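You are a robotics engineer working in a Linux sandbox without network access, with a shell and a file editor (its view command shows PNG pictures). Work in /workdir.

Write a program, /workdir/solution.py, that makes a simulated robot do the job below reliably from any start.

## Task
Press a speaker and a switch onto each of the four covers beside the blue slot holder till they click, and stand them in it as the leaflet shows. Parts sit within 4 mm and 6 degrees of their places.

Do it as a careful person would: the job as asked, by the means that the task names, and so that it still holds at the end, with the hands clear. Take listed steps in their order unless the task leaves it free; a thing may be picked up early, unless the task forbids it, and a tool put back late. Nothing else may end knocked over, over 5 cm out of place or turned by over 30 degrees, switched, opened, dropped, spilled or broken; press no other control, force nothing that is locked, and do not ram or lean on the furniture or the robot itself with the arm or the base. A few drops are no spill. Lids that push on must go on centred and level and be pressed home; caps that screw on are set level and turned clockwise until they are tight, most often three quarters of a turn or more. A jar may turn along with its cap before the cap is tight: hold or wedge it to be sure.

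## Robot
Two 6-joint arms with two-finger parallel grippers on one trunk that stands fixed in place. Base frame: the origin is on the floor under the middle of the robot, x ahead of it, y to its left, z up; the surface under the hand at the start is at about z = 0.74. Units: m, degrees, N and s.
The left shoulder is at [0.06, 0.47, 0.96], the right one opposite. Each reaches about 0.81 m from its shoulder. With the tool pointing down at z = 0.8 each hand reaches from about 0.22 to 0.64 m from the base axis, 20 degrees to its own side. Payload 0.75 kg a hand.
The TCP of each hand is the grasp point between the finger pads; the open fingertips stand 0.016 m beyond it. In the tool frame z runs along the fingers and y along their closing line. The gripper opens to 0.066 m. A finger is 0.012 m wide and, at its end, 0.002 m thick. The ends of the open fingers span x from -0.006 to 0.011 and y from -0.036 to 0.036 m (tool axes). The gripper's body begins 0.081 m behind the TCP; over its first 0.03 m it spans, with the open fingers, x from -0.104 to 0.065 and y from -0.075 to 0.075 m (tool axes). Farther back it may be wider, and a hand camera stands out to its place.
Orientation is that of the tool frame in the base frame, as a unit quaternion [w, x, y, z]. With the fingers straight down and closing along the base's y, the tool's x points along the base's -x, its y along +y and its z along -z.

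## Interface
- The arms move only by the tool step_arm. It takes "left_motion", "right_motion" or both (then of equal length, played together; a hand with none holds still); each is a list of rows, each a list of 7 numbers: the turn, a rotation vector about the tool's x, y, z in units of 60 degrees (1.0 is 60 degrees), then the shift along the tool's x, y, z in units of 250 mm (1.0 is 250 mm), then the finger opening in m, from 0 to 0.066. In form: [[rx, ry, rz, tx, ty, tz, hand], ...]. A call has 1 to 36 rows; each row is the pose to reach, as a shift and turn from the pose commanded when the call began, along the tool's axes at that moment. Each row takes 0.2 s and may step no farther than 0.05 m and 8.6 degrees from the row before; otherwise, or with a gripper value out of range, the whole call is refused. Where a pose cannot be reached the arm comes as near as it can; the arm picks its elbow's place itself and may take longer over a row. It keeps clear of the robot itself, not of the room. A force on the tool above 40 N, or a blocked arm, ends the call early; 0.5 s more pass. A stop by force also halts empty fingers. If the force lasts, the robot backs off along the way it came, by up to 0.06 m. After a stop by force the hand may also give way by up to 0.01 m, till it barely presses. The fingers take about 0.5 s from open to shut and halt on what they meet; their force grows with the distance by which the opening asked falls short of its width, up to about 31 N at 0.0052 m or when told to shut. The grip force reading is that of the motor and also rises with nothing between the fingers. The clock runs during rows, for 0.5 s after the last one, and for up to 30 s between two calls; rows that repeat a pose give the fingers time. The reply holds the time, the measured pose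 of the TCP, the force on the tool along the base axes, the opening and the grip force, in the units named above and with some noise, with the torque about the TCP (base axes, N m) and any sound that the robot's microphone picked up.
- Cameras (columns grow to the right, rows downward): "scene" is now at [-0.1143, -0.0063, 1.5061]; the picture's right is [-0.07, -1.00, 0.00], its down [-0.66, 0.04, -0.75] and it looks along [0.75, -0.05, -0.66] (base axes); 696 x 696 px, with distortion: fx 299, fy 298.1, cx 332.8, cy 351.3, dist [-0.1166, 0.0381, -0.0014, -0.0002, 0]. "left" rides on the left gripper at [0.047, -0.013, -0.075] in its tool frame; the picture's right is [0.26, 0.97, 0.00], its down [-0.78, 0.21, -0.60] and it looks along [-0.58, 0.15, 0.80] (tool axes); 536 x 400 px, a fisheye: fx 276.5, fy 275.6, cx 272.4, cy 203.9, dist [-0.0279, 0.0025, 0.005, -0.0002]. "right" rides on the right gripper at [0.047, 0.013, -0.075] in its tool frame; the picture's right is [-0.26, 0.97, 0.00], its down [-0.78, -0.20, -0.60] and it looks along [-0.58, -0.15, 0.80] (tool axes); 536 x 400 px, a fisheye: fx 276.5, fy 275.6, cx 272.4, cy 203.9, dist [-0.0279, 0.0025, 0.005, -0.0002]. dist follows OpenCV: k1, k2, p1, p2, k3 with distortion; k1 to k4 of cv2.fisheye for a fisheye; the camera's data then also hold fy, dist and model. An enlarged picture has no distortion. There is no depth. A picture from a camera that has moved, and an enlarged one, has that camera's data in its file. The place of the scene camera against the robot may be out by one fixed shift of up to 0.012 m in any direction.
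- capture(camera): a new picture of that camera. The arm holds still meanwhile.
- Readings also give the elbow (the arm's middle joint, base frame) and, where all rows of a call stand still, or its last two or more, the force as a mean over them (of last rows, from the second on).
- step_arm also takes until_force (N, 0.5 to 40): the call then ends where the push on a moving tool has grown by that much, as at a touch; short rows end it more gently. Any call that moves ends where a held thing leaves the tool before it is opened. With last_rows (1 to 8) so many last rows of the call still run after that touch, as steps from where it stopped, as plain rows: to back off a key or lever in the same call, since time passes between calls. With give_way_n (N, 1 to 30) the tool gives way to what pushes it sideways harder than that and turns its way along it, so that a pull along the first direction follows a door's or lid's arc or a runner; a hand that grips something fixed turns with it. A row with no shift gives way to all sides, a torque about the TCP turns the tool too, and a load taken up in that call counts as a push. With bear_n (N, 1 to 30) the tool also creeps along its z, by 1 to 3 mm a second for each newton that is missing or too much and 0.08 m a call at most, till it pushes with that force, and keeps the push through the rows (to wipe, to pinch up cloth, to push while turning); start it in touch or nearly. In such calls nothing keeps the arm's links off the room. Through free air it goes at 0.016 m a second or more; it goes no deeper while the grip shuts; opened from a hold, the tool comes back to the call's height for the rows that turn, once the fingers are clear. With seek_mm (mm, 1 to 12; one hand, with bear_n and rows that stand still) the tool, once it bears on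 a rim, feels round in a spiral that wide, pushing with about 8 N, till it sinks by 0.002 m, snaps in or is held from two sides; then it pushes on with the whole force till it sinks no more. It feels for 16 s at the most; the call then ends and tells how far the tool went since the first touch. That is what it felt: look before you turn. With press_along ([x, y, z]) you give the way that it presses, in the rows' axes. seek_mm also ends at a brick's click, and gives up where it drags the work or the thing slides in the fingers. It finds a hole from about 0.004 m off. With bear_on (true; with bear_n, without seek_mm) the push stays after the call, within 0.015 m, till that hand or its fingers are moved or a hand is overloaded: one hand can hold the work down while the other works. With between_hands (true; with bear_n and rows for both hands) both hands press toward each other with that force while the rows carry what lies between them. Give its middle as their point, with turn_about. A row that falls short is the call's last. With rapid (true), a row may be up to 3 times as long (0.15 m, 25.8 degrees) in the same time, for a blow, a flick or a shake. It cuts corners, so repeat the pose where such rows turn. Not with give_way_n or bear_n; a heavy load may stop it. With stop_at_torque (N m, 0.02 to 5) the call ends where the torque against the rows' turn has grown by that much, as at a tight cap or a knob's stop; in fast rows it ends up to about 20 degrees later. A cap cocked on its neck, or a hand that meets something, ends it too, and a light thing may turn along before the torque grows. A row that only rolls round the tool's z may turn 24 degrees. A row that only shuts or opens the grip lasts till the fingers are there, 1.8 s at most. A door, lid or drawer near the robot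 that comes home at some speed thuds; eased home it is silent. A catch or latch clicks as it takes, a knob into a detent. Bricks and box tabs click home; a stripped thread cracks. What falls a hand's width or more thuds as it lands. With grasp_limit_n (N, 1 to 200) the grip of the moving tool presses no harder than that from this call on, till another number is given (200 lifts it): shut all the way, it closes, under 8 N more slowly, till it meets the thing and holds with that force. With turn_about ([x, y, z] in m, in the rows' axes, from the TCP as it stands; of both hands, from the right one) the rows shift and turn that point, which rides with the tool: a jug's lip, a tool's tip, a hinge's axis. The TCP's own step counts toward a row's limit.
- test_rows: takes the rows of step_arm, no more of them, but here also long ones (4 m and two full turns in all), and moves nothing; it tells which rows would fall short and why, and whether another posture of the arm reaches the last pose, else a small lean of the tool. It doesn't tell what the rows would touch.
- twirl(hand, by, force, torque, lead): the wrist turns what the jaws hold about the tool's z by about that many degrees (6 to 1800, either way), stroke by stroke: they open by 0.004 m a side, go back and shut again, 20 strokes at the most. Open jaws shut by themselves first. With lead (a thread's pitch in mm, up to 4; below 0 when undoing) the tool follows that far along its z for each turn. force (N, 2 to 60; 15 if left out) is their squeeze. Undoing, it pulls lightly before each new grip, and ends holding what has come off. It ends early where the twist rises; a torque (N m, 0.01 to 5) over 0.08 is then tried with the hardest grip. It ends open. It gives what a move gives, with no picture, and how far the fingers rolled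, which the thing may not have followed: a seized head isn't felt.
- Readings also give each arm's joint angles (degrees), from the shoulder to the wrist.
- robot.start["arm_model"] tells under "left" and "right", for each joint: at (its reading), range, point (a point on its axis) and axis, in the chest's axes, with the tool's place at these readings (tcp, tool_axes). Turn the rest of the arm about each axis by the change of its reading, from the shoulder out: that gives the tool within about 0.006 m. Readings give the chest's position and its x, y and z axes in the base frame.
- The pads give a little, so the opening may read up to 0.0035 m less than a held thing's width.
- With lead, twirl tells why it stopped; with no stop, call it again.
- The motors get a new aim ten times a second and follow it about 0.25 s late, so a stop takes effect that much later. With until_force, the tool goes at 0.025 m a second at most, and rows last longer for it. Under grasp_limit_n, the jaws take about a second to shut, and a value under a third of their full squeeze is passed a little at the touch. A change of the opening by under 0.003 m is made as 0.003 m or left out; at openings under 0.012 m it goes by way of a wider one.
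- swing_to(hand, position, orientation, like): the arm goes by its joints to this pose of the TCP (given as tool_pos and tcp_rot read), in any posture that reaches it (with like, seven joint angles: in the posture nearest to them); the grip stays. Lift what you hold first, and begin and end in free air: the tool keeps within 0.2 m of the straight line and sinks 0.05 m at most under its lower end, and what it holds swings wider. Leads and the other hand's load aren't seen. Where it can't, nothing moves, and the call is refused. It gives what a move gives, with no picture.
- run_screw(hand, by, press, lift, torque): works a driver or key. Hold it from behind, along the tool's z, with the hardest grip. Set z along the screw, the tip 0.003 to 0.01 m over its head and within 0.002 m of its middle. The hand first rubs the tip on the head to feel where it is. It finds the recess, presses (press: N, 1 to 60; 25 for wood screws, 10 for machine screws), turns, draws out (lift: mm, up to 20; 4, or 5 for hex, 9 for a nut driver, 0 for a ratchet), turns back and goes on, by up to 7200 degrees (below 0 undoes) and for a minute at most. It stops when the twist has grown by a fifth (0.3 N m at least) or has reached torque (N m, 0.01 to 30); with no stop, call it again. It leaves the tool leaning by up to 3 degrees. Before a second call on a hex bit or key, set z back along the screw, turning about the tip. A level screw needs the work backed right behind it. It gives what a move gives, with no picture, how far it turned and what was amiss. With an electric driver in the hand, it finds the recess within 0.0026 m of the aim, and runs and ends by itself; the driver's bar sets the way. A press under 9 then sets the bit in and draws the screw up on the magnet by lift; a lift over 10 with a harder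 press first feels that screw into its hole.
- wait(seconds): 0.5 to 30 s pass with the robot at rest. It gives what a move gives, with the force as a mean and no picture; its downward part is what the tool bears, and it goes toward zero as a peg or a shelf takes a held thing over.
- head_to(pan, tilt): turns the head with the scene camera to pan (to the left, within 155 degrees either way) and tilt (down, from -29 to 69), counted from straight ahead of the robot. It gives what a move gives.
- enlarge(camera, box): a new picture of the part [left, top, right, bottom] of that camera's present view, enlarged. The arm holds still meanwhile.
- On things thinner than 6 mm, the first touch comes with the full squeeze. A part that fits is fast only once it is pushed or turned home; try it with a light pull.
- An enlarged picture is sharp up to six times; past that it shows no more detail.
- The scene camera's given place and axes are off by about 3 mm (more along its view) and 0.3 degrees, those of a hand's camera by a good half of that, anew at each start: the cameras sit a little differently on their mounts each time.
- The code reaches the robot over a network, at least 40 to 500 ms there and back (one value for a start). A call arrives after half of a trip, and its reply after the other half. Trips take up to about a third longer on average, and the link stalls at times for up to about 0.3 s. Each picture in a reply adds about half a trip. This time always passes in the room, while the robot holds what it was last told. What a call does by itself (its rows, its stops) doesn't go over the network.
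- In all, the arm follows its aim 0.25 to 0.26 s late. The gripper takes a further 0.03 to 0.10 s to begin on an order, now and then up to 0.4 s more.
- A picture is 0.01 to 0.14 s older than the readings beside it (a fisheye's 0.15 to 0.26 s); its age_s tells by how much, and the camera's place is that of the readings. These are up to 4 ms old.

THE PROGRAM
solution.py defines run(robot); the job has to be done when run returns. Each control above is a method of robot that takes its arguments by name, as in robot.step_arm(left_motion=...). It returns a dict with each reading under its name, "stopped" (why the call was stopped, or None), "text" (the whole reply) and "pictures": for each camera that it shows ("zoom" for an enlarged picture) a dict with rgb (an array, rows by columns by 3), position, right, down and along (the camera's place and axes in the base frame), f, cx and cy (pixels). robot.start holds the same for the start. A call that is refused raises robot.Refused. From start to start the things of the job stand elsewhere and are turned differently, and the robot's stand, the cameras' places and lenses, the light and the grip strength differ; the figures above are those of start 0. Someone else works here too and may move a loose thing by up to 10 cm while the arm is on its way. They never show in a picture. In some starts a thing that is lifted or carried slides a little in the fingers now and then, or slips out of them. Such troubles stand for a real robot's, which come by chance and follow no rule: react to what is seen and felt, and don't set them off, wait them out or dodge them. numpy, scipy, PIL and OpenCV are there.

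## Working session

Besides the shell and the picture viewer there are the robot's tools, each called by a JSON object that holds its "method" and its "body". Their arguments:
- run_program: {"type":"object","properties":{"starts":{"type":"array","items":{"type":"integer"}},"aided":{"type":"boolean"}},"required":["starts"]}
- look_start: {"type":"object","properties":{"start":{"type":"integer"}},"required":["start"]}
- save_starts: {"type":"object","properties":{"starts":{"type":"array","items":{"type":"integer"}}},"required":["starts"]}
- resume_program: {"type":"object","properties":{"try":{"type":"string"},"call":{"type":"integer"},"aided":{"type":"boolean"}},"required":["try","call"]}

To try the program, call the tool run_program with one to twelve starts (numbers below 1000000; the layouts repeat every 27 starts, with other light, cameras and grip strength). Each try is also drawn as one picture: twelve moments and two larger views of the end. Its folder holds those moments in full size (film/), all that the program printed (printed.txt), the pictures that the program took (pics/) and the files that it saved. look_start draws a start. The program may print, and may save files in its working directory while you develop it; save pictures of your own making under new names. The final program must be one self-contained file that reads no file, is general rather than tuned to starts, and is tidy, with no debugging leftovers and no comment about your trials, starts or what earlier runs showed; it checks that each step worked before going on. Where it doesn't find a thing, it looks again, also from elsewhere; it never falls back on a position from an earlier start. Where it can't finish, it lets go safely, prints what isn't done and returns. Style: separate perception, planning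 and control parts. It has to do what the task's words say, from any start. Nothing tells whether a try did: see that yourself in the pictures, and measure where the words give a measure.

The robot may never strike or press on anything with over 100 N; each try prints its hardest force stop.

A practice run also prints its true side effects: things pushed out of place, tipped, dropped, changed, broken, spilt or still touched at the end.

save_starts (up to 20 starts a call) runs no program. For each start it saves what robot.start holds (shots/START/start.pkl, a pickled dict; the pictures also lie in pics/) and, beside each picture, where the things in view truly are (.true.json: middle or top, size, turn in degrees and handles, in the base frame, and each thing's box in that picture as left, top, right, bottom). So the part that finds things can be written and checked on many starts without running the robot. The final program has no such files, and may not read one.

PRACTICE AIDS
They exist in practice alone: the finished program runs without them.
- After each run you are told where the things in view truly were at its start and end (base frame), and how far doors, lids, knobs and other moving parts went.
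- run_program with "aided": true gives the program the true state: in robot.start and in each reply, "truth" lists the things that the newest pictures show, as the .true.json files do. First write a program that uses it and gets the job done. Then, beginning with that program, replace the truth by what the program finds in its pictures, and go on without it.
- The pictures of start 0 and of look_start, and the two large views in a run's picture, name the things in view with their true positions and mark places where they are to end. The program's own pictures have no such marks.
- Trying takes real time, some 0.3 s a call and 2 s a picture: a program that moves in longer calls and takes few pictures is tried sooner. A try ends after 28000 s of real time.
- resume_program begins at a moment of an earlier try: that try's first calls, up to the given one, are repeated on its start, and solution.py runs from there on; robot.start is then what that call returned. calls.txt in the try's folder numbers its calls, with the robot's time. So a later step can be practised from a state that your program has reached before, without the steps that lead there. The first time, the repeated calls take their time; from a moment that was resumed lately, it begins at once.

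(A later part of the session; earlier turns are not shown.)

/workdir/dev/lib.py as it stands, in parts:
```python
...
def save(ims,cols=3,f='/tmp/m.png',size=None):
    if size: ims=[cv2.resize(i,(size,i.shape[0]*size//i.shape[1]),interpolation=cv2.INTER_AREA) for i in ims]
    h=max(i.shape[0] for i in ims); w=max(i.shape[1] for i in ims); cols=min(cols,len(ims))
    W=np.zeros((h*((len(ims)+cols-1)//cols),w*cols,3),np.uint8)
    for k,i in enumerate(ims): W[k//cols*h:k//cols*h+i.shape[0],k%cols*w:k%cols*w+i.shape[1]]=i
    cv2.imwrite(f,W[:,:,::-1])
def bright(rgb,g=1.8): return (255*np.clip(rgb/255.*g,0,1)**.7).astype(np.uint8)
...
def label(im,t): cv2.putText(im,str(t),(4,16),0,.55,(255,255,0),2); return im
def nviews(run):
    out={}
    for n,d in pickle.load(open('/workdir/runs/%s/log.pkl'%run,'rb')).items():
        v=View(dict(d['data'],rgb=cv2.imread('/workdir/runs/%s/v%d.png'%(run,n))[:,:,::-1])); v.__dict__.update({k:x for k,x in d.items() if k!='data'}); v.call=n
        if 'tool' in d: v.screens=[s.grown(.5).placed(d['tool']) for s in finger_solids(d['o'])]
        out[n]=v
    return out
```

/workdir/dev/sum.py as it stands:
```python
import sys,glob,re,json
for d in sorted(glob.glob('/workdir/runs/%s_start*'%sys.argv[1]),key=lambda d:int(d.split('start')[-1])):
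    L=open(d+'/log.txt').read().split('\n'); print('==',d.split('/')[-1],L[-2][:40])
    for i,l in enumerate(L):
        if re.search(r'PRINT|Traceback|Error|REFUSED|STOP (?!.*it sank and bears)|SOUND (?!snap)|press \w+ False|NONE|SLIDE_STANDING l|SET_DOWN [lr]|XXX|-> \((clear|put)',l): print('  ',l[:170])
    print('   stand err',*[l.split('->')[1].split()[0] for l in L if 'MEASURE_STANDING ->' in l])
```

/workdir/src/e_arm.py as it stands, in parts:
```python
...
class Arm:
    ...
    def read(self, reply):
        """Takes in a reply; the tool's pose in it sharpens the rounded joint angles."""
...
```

{"method": "run_program", "body": {"starts": [0,1,2,3,4,5,6,8,9,12], "aided": true}}

```text
start 0: the program ran to its end; ended at 135 s after 89 calls; force stops 0; side effects: none; picture: runs/047_start0/film.png
truly, at the start (base frame, m): bare safe cover middle [0.399, -0.056, 0.749], turned -87.0 degrees; bare safe cover middle [0.402, -0.232, 0.749], turned -159.0 degrees; bare safe cover middle [0.603, -0.055, 0.749], turned -84.0 degrees; bare safe cover middle [0.626, -0.212, 0.749], turned -93.0 degrees; green safe speaker middle [0.4, 0.172, 0.756], turned -90.0 degrees; silver power switch middle [0.307, 0.181, 0.743], turned -80.0 degrees; green safe speaker middle [0.4, 0.136, 0.756], turned -90.0 degrees; silver power switch middle [0.302, 0.112, 0.743], turned 73.0 degrees; green safe speaker middle [0.4, 0.1, 0.756], turned -90.0 degrees; silver power switch middle [0.302, 0.053, 0.743], turned 77.0 degrees; green safe speaker middle [0.4, 0.064, 0.756], turned -90.0 degrees; silver power switch middle [0.358, 0.064, 0.757], turned -90.0 degrees; white parts board middle [0.378, 0.118, 0.747], turned -90.0 degrees; grey tray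 middle [0.415, 0.305, 0.751], turned -90.0 degrees
truly, at the end (base frame, m): bare safe cover middle [0.373, -0.069, 0.749], turned 90.0 degrees; bare safe cover middle [0.402, -0.232, 0.749], turned -159.0 degrees; bare safe cover middle [0.603, -0.055, 0.749], turned -84.0 degrees; bare safe cover middle [0.626, -0.212, 0.749], turned -93.0 degrees; green safe speaker middle [0.4, 0.172, 0.756], turned -90.0 degrees; silver power switch middle [0.307, 0.181, 0.743], turned -80.0 degrees; green safe speaker middle [0.4, 0.136, 0.756], turned -90.0 degrees; silver power switch middle [0.302, 0.112, 0.743], turned 73.0 degrees; green safe speaker middle [0.4, 0.1, 0.756], turned -90.0 degrees; silver power switch middle [0.302, 0.053, 0.743], turned 77.0 degrees; green safe speaker middle [0.4, 0.064, 0.756], turned -90.0 degrees; silver power switch middle [0.358, 0.064, 0.757], turned -90.0 degrees; yellow cloth middle [0.452, 0.537, 0.756], its own corners [[0.421, 0.619, 0.741], [0.372, 0.531, 0.76], [0.416, 0.433, 0.741], [0.537, 0.543, 0.741]], 30% lying open; grey tray middle [0.415, 0.305, 0.751], turned -90.0 degrees; green circuit board middle [0.535, -0.467, 0.752], turned -90.0 degrees; red door shell middle [0.535, -0.634, 0.748], turned -90.0 degrees

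start 1: the program ran to its end; ended at 285 s after 154 calls; force stops 0; side effects: none; picture: runs/047_start1/film.png
truly, at the start (base frame, m): bare safe cover middle [0.417, -0.116, 0.749], turned -85.0 degrees; bare safe cover middle [0.413, -0.292, 0.749], turned -70.0 degrees; bare safe cover middle [0.599, -0.071, 0.749], turned -10.0 degrees; bare safe cover middle [0.643, -0.284, 0.749], turned -44.0 degrees; green safe speaker middle [0.403, 0.166, 0.756], turned -86.0 degrees; silver power switch middle [0.332, 0.141, 0.747], turned -150.0 degrees; green safe speaker middle [0.406, 0.13, 0.756], turned -86.0 degrees; silver power switch middle [0.297, 0.098, 0.743], turned -163.0 degrees; green safe speaker middle [0.408, 0.094, 0.756], turned -86.0 degrees; silver power switch middle [0.337, -0.014, 0.743], turned -168.0 degrees; green safe speaker middle [0.411, 0.058, 0.756], turned -86.0 degrees; silver power switch middle [0.369, 0.056, 0.757], turned -86.0 degrees; white parts board middle [0.385, 0.111, 0.747], turned -86.0 degrees; grey tray middle [0.415, 0.305, 0.751], turned -90.0 degrees
truly, at the end (base frame, m): bare safe cover middle [0.626, 0.111, 0.821], turned -90.0 degrees; bare safe cover middle [0.567, -0.041, 0.771], turned 31.0 degrees; bare safe cover middle [0.599, -0.071, 0.749], turned -10.0 degrees; bare safe cover middle [0.643, -0.284, 0.749], turned -44.0 degrees; green safe speaker middle [0.403, 0.166, 0.756], turned -86.0 degrees; silver power switch middle [0.332, 0.141, 0.747], turned -150.0 degrees; green safe speaker middle [0.406, 0.13, 0.756], turned -86.0 degrees; silver power switch middle [0.297, 0.098, 0.743], turned -163.0 degrees; green safe speaker middle [0.408, 0.094, 0.756],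 turned -86.0 degrees; silver power switch middle [0.307, 0.046, 0.743], turned -87.0 degrees; green safe speaker middle [0.411, 0.058, 0.756], turned -86.0 degrees; silver power switch middle [0.369, 0.056, 0.757], turned -86.0 degrees; yellow cloth middle [0.452, 0.537, 0.756], its own corners [[0.421, 0.619, 0.741], [0.372, 0.531, 0.76], [0.416, 0.433, 0.741], [0.537, 0.543, 0.741]], 30% lying open; grey tray middle [0.415, 0.305, 0.751], turned -90.0 degrees; green circuit board middle [0.535, -0.467, 0.752], turned -90.0 degrees; red door shell middle [0.535, -0.634, 0.748], turned -90.0 degrees

start 2: the program ran to its end; ended at 281 s after 177 calls; force stops 0; side effects: none; picture: runs/047_start2/film.png
truly, at the start (base frame, m): bare safe cover middle [0.394, -0.043, 0.749], turned -89.0 degrees; bare safe cover middle [0.387, -0.255, 0.749], turned -165.0 degrees; bare safe cover middle [0.572, -0.051, 0.749], turned -87.0 degrees; bare safe cover middle [0.587, -0.21, 0.749], turned 0.0 degrees; green safe speaker middle [0.4, 0.169, 0.756], turned -91.0 degrees; silver power switch middle [0.311, 0.18, 0.743], turned -82.0 degrees; green safe speaker middle [0.399, 0.133, 0.756], turned -91.0 degrees; silver power switch middle [0.357, 0.133, 0.757], turned -91.0 degrees; green safe speaker middle [0.399, 0.097, 0.756], turned -91.0 degrees; silver power switch middle [0.3, 0.056, 0.743], turned 90.0 degrees; green safe speaker middle [0.398, 0.061, 0.756], turned -91.0 degrees; silver power switch middle [0.318, 0.111, 0.743], turned 51.0 degrees; white parts board middle [0.377, 0.115, 0.747], turned -91.0 degrees; grey tray middle [0.415, 0.305, 0.751], turned -90.0 degrees
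truly, at the end (base frame, m): bare safe cover middle [0.626, 0.109, 0.821], turned -90.0 degrees; bare safe cover middle [0.581, 0.11, 0.821], turned -90.0 degrees; bare safe cover middle [0.572, -0.051, 0.749], turned -87.0 degrees; bare safe cover middle [0.471, 0.116, 0.779], turned 0.0 degrees; green safe speaker middle [0.399, 0.169, 0.756], turned -91.0 degrees; silver power switch middle [0.311, 0.18, 0.743], turned -82.0 degrees; green safe speaker middle [0.399, 0.133, 0.756], turned -91.0 degrees; silver power switch middle [0.357, 0.133, 0.757], turned -91.0 degrees; green safe speaker middle [0.399, 0.097, 0.756], turned -91.0 degrees; silver power switch middle [0.3, 0.056, 0.743], turned 90.0 degrees; green safe speaker middle [0.398, 0.061, 0.756], turned -91.0 degrees; silver power switch middle [0.318, 0.111, 0.743], turned 51.0 degrees; yellow cloth middle [0.452, 0.537, 0.756], its own corners [[0.421, 0.619, 0.741], [0.372, 0.531, 0.76], [0.416, 0.433, 0.741], [0.537, 0.543, 0.741]], 30% lying open; grey tray middle [0.415, 0.305, 0.751], turned -90.0 degrees; green circuit board middle [0.535, -0.467, 0.752], turned -90.0 degrees; red door shell middle [0.535, -0.634, 0.748], turned -90.0 degrees

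start 3: the program ran to its end; ended at 128 s after 85 calls; force stops 0; side effects: none; picture: runs/047_start3/film.png
truly, at the start (base frame, m): bare safe cover middle [0.398, 0.041, 0.749], turned -95.0 degrees; bare safe cover middle [0.405, -0.115, 0.749], turned -90.0 degrees; bare safe cover middle [0.604, 0.04, 0.749], turned -92.0 degrees; bare safe cover middle [0.585, -0.115, 0.749], turned -90.0 degrees; green safe speaker middle [0.417, 0.274, 0.756], turned -94.0 degrees; silver power switch middle [0.362, 0.286, 0.749], turned 83.0 degrees; green safe speaker middle [0.415, 0.238, 0.756], turned -94.0 degrees; silver power switch middle [0.31, 0.25, 0.743], turned 16.0 degrees; green safe speaker middle [0.412, 0.202, 0.756], turned -94.0 degrees; silver power switch middle [0.31, 0.144, 0.743], turned 17.0 degrees; green safe speaker middle [0.409, 0.166, 0.756], turned -94.0 degrees; silver power switch middle [0.305, 0.2, 0.743], turned 156.0 degrees; white parts board middle [0.391, 0.221, 0.747], turned -94.0 degrees; grey tray middle [0.415, 0.405, 0.751], turned -90.0 degrees; green test cell middle [0.66, 0.44, 0.765], turned -90.0 degrees; green test cell middle [0.615, 0.53, 0.765], turned -90.0 degrees
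truly, at the end (base frame, m): bare safe cover middle [0.668, 0.205, 0.775], turned -95.0 degrees; bare safe cover middle [0.405, -0.115, 0.749], turned -90.0 degrees; bare safe cover middle [0.604, 0.04, 0.749], turned -92.0 degrees; bare safe cover middle [0.585, -0.115, 0.749], turned -90.0 degrees; green safe speaker middle [0.417, 0.274, 0.756], turned -94.0 degrees; silver power switch middle [0.362, 0.286, 0.749], turned 83.0 degrees; green safe speaker middle [0.415, 0.238, 0.756], turned -94.0 degrees; silver power switch middle [0.31, 0.25, 0.743], turned 16.0 degrees; green safe speaker middle [0.412, 0.202, 0.756], turned -94.0 degrees; silver power switch middle [0.31, 0.144, 0.743], turned 17.0 degrees; green safe speaker middle [0.409, 0.166, 0.756], turned -94.0 degrees; silver power switch middle [0.305, 0.2, 0.743], turned 156.0 degrees; grey tray middle [0.415, 0.405, 0.751], turned -90.0 degrees; yellow cloth middle [0.452, 0.637, 0.756], its own corners [[0.421, 0.719, 0.741], [0.372, 0.631, 0.76], [0.416, 0.533, 0.741], [0.537, 0.643, 0.741]], 30% lying open; red door shell middle [0.535, -0.534, 0.748], turned -90.0 degrees; green circuit board middle [0.535, -0.367, 0.752], turned -90.0 degrees

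start 4: the program ran to its end; ended at 211 s after 135 calls; force stops 0; side effects: none; picture: runs/047_start4/film.png
truly, at the start (base frame, m): bare safe cover middle [0.355, -0.11, 0.749], turned -90.0 degrees; bare safe cover middle [0.367, -0.264, 0.749], turned -176.0 degrees; bare safe cover middle [0.598, -0.097, 0.749], turned -7.0 degrees; bare safe cover middle [0.553, -0.299, 0.749], turned -27.0 degrees; green safe speaker middle [0.368, 0.103, 0.756], turned -89.0 degrees; silver power switch middle [0.254, 0.133, 0.743], turned -35.0 degrees; green safe speaker middle [0.369, 0.067, 0.756], turned -89.0 degrees; silver power switch middle [0.29, 0.142, 0.743], turned -130.0 degrees; green safe speaker middle [0.369, 0.031, 0.756], turned -89.0 degrees; silver power switch middle [0.265, 0.036, 0.743], turned -163.0 degrees; green safe speaker middle [0.37, -0.005, 0.756], turned -89.0 degrees; silver power switch middle [0.32, 0.044, 0.749], turned -92.0 degrees; white parts board middle [0.347, 0.049, 0.747], turned -89.0 degrees; grey tray middle [0.365, 0.255, 0.751], turned -90.0 degrees; green test cell middle [0.61, 0.29, 0.765], turned -90.0 degrees; green test cell middle [0.565, 0.38, 0.765], turned -90.0 degrees
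truly, at the end (base frame, m): bare safe cover middle [0.576, 0.061, 0.821], turned -90.0 degrees; bare safe cover middle [0.367, -0.264, 0.749], turned -176.0 degrees; bare safe cover middle [0.598, -0.097, 0.749], turned -7.0 degrees; bare safe cover middle [0.509, 0.09, 0.799], turned -90.0 degrees; green safe speaker middle [0.368, 0.103, 0.756], turned -89.0 degrees; silver power switch middle [0.254, 0.133, 0.743], turned -35.0 degrees; green safe speaker middle [0.369, 0.067, 0.756], turned -89.0 degrees; silver power switch middle [0.29, 0.142, 0.743], turned -130.0 degrees; green safe speaker middle [0.369, 0.031, 0.756], turned -89.0 degrees; silver power switch middle [0.265, 0.036, 0.743], turned -163.0 degrees; green safe speaker middle [0.37, -0.005, 0.756], turned -89.0 degrees; silver power switch middle [0.32, 0.044, 0.749], turned -92.0 degrees; yellow cloth middle [0.402, 0.487, 0.756], its own corners [[0.371, 0.569, 0.741], [0.322, 0.481, 0.76], [0.366, 0.383, 0.741], [0.487, 0.493, 0.741]], 30% lying open; green circuit board middle [0.485, -0.517, 0.752], turned -90.0 degrees; grey tray middle [0.365, 0.255, 0.751], turned -90.0 degrees; black loupe middle [0.565, 0.44, 0.755], turned -90.0 degrees

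start 5: the program ran to its end; ended at 131 s after 85 calls; force stops 0; side effects: none; picture: runs/047_start5/film.png
truly, at the start (base frame, m): bare safe cover middle [0.385, -0.058, 0.749], turned -85.0 degrees; bare safe cover middle [0.393, -0.211, 0.749], turned -93.0 degrees; bare safe cover middle [0.599, -0.056, 0.749], turned -93.0 degrees; bare safe cover middle [0.594, -0.21, 0.749], turned -93.0 degrees; green safe speaker middle [0.403, 0.165, 0.756], turned -92.0 degrees; silver power switch middle [0.361, 0.166, 0.757], turned -92.0 degrees; green safe speaker middle [0.402, 0.129, 0.756], turned -92.0 degrees; silver power switch middle [0.301, 0.211, 0.743], turned 30.0 degrees; green safe speaker middle [0.401, 0.093, 0.756], turned -92.0 degrees; silver power switch middle [0.331, 0.097, 0.747], turned -170.0 degrees; green safe speaker middle [0.4, 0.057, 0.756], turned -92.0 degrees; silver power switch middle [0.305, 0.049, 0.743], turned -52.0 degrees; grey tray middle [0.415, 0.305, 0.751], turned -90.0 degrees; white parts board middle [0.38, 0.112, 0.747], turned -92.0 degrees; green test cell middle [0.66, 0.34, 0.765], turned -90.0 degrees; green test cell middle [0.615, 0.43, 0.765], turned -90.0 degrees
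truly, at the end (base frame, m): bare safe cover middle [0.626, 0.109, 0.821], turned -90.0 degrees; bare safe cover middle [0.393, -0.211, 0.749], turned -93.0 degrees; bare safe cover middle [0.599, -0.056, 0.749], turned -93.0 degrees; bare safe cover middle [0.594, -0.21, 0.749], turned -93.0 degrees; green safe speaker middle [0.403, 0.165, 0.756], turned -92.0 degrees; silver power switch middle [0.361, 0.166, 0.757], turned -92.0 degrees; green safe speaker middle [0.402, 0.129, 0.756], turned -92.0 degrees; silver power switch middle [0.301, 0.211, 0.743], turned 30.0 degrees; green safe speaker middle [0.401, 0.093, 0.756], turned -92.0 degrees; silver power switch middle [0.331, 0.097, 0.747], turned -170.0 degrees; green safe speaker middle [0.4, 0.057, 0.756], turned -92.0 degrees; silver power switch middle [0.305, 0.049, 0.743], turned -52.0 degrees; yellow cloth middle [0.452, 0.537, 0.756], its own corners [[0.421, 0.619, 0.741], [0.372, 0.532, 0.76], [0.416, 0.433, 0.741], [0.537, 0.543, 0.741]], 30% lying open; grey tray middle [0.415, 0.305, 0.751], turned -90.0 degrees; green circuit board middle [0.535, -0.467, 0.752], turned -90.0 degrees; red door shell middle [0.535, -0.634, 0.748], turned -90.0 degrees
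over
    raise Trouble("the cover does not stand in its slot")
<run_path>.Trouble: the cover does not stand in its slot

start 6: the program ran to its end; ended at 150 s after 88 calls; force stops 0; side effects: none; picture: runs/047_start6/film.png
truly, at the start (base frame, m): bare safe cover middle [0.344, -0.006, 0.749], turned -93.0 degrees; bare safe cover middle [0.332, -0.153, 0.749], turned -88.0 degrees; bare safe cover middle [0.541, -0.026, 0.749], turned -129.0 degrees; bare safe cover middle [0.563, -0.238, 0.749], turned 68.0 degrees; green safe speaker middle [0.36, 0.219, 0.756], turned -85.0 degrees; silver power switch middle [0.299, 0.205, 0.749], turned 175.0 degrees; green safe speaker middle [0.363, 0.183, 0.756], turned -85.0 degrees; silver power switch middle [0.252, 0.284, 0.743], turned -168.0 degrees; green safe speaker middle [0.366, 0.147, 0.756], turned -85.0 degrees; silver power switch middle [0.311, 0.096, 0.752], turned -81.0 degrees; green safe speaker middle [0.369, 0.111, 0.756], turned -85.0 degrees; silver power switch middle [0.258, 0.1, 0.743], turned 21.0 degrees; grey tray middle [0.365, 0.355, 0.751], turned -90.0 degrees; white parts board middle [0.342, 0.163, 0.747], turned -85.0 degrees; green test cell middle [0.61, 0.39, 0.765], turned -90.0 degrees; green test cell middle [0.565, 0.48, 0.765], turned -90.0 degrees
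truly, at the end (base frame, m): bare safe cover middle [0.503, 0.023, 0.77], turned 74.0 degrees; bare safe cover middle [0.332, -0.153, 0.749], turned -88.0 degrees; bare safe cover middle [0.541, -0.026, 0.749], turned -129.0 degrees; bare safe cover middle [0.563, -0.238, 0.749], turned 68.0 degrees; green safe speaker middle [0.36, 0.219, 0.756], turned -85.0 degrees; silver power switch middle [0.299, 0.205, 0.749], turned 166.0 degrees; green safe speaker middle [0.363, 0.183, 0.756], turned -85.0 degrees; silver power switch middle [0.252, 0.284, 0.743], turned -168.0 degrees; green safe speaker middle [0.366, 0.147, 0.756], turned -85.0 degrees; silver power switch middle [0.311, 0.096, 0.752], turned -82.0 degrees; green safe speaker middle [0.369, 0.111, 0.756], turned -85.0 degrees; silver power switch middle [0.258, 0.1, 0.743], turned 21.0 degrees; grey tray middle [0.365, 0.355, 0.751], turned -90.0 degrees; yellow cloth middle [0.402, 0.587, 0.756], its own corners [[0.371, 0.669, 0.741], [0.322, 0.581, 0.76], [0.366, 0.483, 0.741], [0.487, 0.593, 0.741]], 30% lying open; green circuit board middle [0.485, -0.417, 0.752], turned -90.0 degrees; red door shell middle [0.485, -0.584, 0.748], turned -90.0 degrees

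start 8: the program ran to its end; ended at 241 s after 121 calls; force stops 0; side effects: none; picture: runs/047_start8/film.png
truly, at the start (base frame, m): bare safe cover middle [0.343, -0.014, 0.749], turned -95.0 degrees; bare safe cover middle [0.355, -0.165, 0.749], turned -90.0 degrees; bare safe cover middle [0.543, -0.031, 0.749], turned -99.0 degrees; bare safe cover middle [0.533, -0.248, 0.749], turned -73.0 degrees; green safe speaker middle [0.357, 0.206, 0.756], turned -93.0 degrees; silver power switch middle [0.317, 0.232, 0.748], turned 87.0 degrees; green safe speaker middle [0.355, 0.17, 0.756], turned -93.0 degrees; silver power switch middle [0.287, 0.185, 0.747], turned 177.0 degrees; green safe speaker middle [0.353, 0.134, 0.756], turned -93.0 degrees; silver power switch middle [0.314, 0.112, 0.75], turned 111.0 degrees; green safe speaker middle [0.351, 0.099, 0.756], turned -93.0 degrees; silver power switch middle [0.253, 0.087, 0.743], turned 131.0 degrees; white parts board middle [0.332, 0.154, 0.747], turned -93.0 degrees; grey tray middle [0.365, 0.355, 0.751], turned -90.0 degrees; green test cell middle [0.61, 0.39, 0.765], turned -90.0 degrees; green test cell middle [0.565, 0.48, 0.765], turned -90.0 degrees
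truly, at the end (base frame, m): bare safe cover middle [0.576, 0.16, 0.821], turned -90.0 degrees; bare safe cover middle [0.531, 0.16, 0.821], turned -90.0 degrees; bare safe cover middle [0.543, -0.031, 0.749], turned -99.0 degrees; bare safe cover middle [0.533, -0.248, 0.749], turned -73.0 degrees; green safe speaker middle [0.357, 0.206, 0.756], turned -93.0 degrees; silver power switch middle [0.317, 0.232, 0.748], turned 87.0 degrees; green safe speaker middle [0.355, 0.17, 0.756], turned -93.0 degrees; silver power switch middle [0.287, 0.185, 0.747], turned 177.0 degrees; green safe speaker middle [0.353, 0.134, 0.756], turned -93.0 degrees; silver power switch middle [0.314, 0.112, 0.75], turned 111.0 degrees; green safe speaker middle [0.351, 0.099, 0.756], turned -93.0 degrees; silver power switch middle [0.253, 0.087, 0.743], turned 131.0 degrees; yellow cloth middle [0.402, 0.587, 0.756], its own corners [[0.371, 0.669, 0.741], [0.322, 0.581, 0.76], [0.366, 0.483, 0.741], [0.487, 0.593, 0.741]], 30% lying open; grey tray middle [0.365, 0.355, 0.751], turned -90.0 degrees; green circuit board middle [0.485, -0.417, 0.752], turned -90.0 degrees; red door shell middle [0.485, -0.584, 0.748], turned -90.0 degrees
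over
    raise Trouble("the cover does not stand in its slot")
<run_path>.Trouble: the cover does not stand in its slot

start 9: the program ran to its end; ended at 134 s after 78 calls; force stops 0; side effects: wj cover0 is still touched; picture: runs/047_start9/film.png
truly, at the start (base frame, m): bare safe cover middle [0.411, -0.111, 0.749], turned -89.0 degrees; bare safe cover middle [0.405, -0.265, 0.749], turned -90.0 degrees; bare safe cover middle [0.623, -0.145, 0.749], turned -88.0 degrees; bare safe cover middle [0.601, -0.343, 0.749], turned 81.0 degrees; green safe speaker middle [0.419, 0.105, 0.756], turned -98.0 degrees; silver power switch middle [0.351, 0.125, 0.747], turned 172.0 degrees; green safe speaker middle [0.414, 0.07, 0.756], turned -98.0 degrees; silver power switch middle [0.373, 0.075, 0.757], turned -98.0 degrees; green safe speaker middle [0.409, 0.034, 0.756], turned -98.0 degrees; silver power switch middle [0.304, 0.029, 0.743], turned -98.0 degrees; green safe speaker middle [0.404, -0.002, 0.756], turned -98.0 degrees; silver power switch middle [0.363, 0.004, 0.757], turned -98.0 degrees; white parts board middle [0.39, 0.055, 0.747], turned -98.0 degrees; grey tray middle [0.415, 0.255, 0.751], turned -90.0 degrees; green test cell middle [0.66, 0.29, 0.765], turned -90.0 degrees
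truly, at the end (base frame, m): bare safe cover middle [0.361, -0.082, 0.75], turned 79.0 degrees; bare safe cover middle [0.405, -0.265, 0.749], turned -90.0 degrees; bare safe cover middle [0.623, -0.145, 0.749], turned -88.0 degrees; bare safe cover middle [0.601, -0.343, 0.749], turned 81.0 degrees; green safe speaker middle [0.419, 0.105, 0.756], turned -98.0 degrees; silver power switch middle [0.351, 0.126, 0.747], turned 172.0 degrees; green safe speaker middle [0.414, 0.07, 0.756], turned -98.0 degrees; silver power switch middle [0.373, 0.075, 0.757], turned -98.0 degrees; green safe speaker middle [0.409, 0.034, 0.756], turned -98.0 degrees; silver power switch middle [0.304, 0.029, 0.743], turned -98.0 degrees; green safe speaker middle [0.404, -0.002, 0.756], turned -98.0 degrees; silver power switch middle [0.363, 0.004, 0.757], turned -98.0 degrees; white parts board middle [0.39, 0.055, 0.747], turned -98.0 degrees; green circuit board middle [0.535, -0.517, 0.752], turned -90.0 degrees; red door shell middle [0.535, -0.684, 0.748], turned -90.0 degrees; grey tray middle [0.415, 0.255, 0.751], turned -90.0 degrees
e} hand is held up short of {T[:3, 3].round()}")
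<run_path>.Trouble: the left hand is held up short of [311. -99. 759.]

start 12: the program ran to its end; ended at 148 s after 87 calls; force stops 0; side effects: none; picture: runs/047_start12/film.png
truly, at the start (base frame, m): bare safe cover middle [0.387, -0.06, 0.749], turned -90.0 degrees; bare safe cover middle [0.415, -0.214, 0.749], turned -92.0 degrees; bare safe cover middle [0.601, -0.064, 0.749], turned -3.0 degrees; bare safe cover middle [0.607, -0.255, 0.749], turned 150.0 degrees; green safe speaker middle [0.41, 0.179, 0.756], turned -88.0 degrees; silver power switch middle [0.315, 0.159, 0.743], turned -14.0 degrees; green safe speaker middle [0.412, 0.143, 0.756], turned -88.0 degrees; silver power switch middle [0.37, 0.142, 0.757], turned -88.0 degrees; green safe speaker middle [0.413, 0.108, 0.756], turned -88.0 degrees; silver power switch middle [0.317, 0.053, 0.743], turned -41.0 degrees; green safe speaker middle [0.414, 0.072, 0.756], turned -88.0 degrees; silver power switch middle [0.372, 0.07, 0.757], turned -88.0 degrees; white parts board middle [0.39, 0.125, 0.747], turned -88.0 degrees; grey tray middle [0.415, 0.305, 0.751], turned -90.0 degrees
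truly, at the end (base frame, m): bare safe cover middle [0.659, 0.025, 0.774], turned -11.0 degrees; bare safe cover middle [0.415, -0.214, 0.749], turned -92.0 degrees; bare safe cover middle [0.601, -0.064, 0.749], turned -3.0 degrees; bare safe cover middle [0.607, -0.255, 0.749], turned 150.0 degrees; green safe speaker middle [0.41, 0.179, 0.756], turned -88.0 degrees; silver power switch middle [0.315, 0.159, 0.743], turned -14.0 degrees; green safe speaker middle [0.412, 0.143, 0.756], turned -88.0 degrees; silver power switch middle [0.37, 0.142, 0.757], turned -88.0 degrees; green safe speaker middle [0.413, 0.108, 0.756], turned -88.0 degrees; silver power switch middle [0.317, 0.053, 0.743], turned -41.0 degrees; green safe speaker middle [0.414, 0.072, 0.756], turned -88.0 degrees; silver power switch middle [0.372, 0.07, 0.757], turned -88.0 degrees; yellow cloth middle [0.452, 0.537, 0.756], its own corners [[0.421, 0.619, 0.741], [0.372, 0.531, 0.76], [0.416, 0.433, 0.741], [0.537, 0.543, 0.741]], 30% lying open; grey tray middle [0.415, 0.305, 0.751], turned -90.0 degrees; green circuit board middle [0.535, -0.467, 0.752], turned -90.0 degrees; red door shell middle [0.535, -0.634, 0.748], turned -90.0 degrees
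```

```bash
cd /workdir; python3 dev/sum.py 047 | grep -v "stand err"; cat > dev/t50.py <<'E'
exec(open('/workdir/dev/lib.py').read())
ims=[]
for s in (0,1,2,3,4,6,12):
    V=nviews('047_start%d'%s); N=sorted(V); k=max(i for i,n in enumerate(N) if V[n].h=='scene')
    for n in N[k:k+2]: ims.append(label(cv2.resize(bright(V[n].rgb,1.5),(390,390),interpolation=cv2.INTER_AREA),'%d %d %s'%(s,n,V[n].h)))
save(ims,4)
E
python3 dev/t50.py
```

```text
== 047_start0 [89 135s] END cpu 10.52
   [68 103s] SOUND thud
   [68 103s] XXX DROP cover fr 0.35 10 29 <[408.9 -47.7 931.8] 76> tilt 18
   [89 135s] XXX 
== 047_start1 [154 285s] END cpu 28.90
   [41 62s] plan_next_cover -> (clear glint<[333.2 -13.8 745. ] 0> <[355. -45. 740.] 90>) cpu 1.4
   [55 98s] SET_DOWN right (<[355. -45. 740.] 90>)
   [133 249s] SOUND thud
   [133 249s] XXX DROP cover fr 0.55 16 30 <[498.   18.2 911.8] 8> tilt 55
   [154 285s] XXX 
== 047_start2 [177 281s] END cpu 19.53
   [156 249s] XXX DROP cover fr 0.70 20 28 <[505.2  89.6 900.3] -79> tilt 75
   [177 281s] XXX 
== 047_start3 [85 128s] END cpu 10.06
   [64 95s] XXX DROP cover fr 0.85 26 30 <[607.8 208.5 901. ] -89> tilt 79
   [85 128s] XXX 
== 047_start4 [135 211s] END cpu 14.69
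   [114 179s] XXX DROP cover fr 1.00 28 28 <[511.3  62.3 881.1] -89> tilt 78
   [135 211s] XXX 
== 047_start5 [85 131s] END cpu 10.98
   [85 131s] Traceback (most recent call last):
== 047_start6 [88 150s] END cpu 10.69
   [67 114s] XXX DROP cover fr 0.55 13 23 <[500.2  63.4 907.5] 28> tilt 45
   [88 150s] XXX 
== 047_start8 [121 240s] END cpu 16.67
   [118 232s]    fit 118 raised NONE
   [121 240s] Traceback (most recent call last):
== 047_start9 [78 134s] END cpu 10.90
   [68 113s] XXX DROP cover fr 1.00 29 29 <[606.9  61.7 875.5] -89> tilt 77
   [78 134s] Traceback (most recent call last):
== 047_start12 [87 148s] END cpu 10.92
   [66 111s] XXX DROP cover fr 0.70 20 29 <[580.6  71.8 901.3] -73> tilt 73
   [87 148s] XXX 
```

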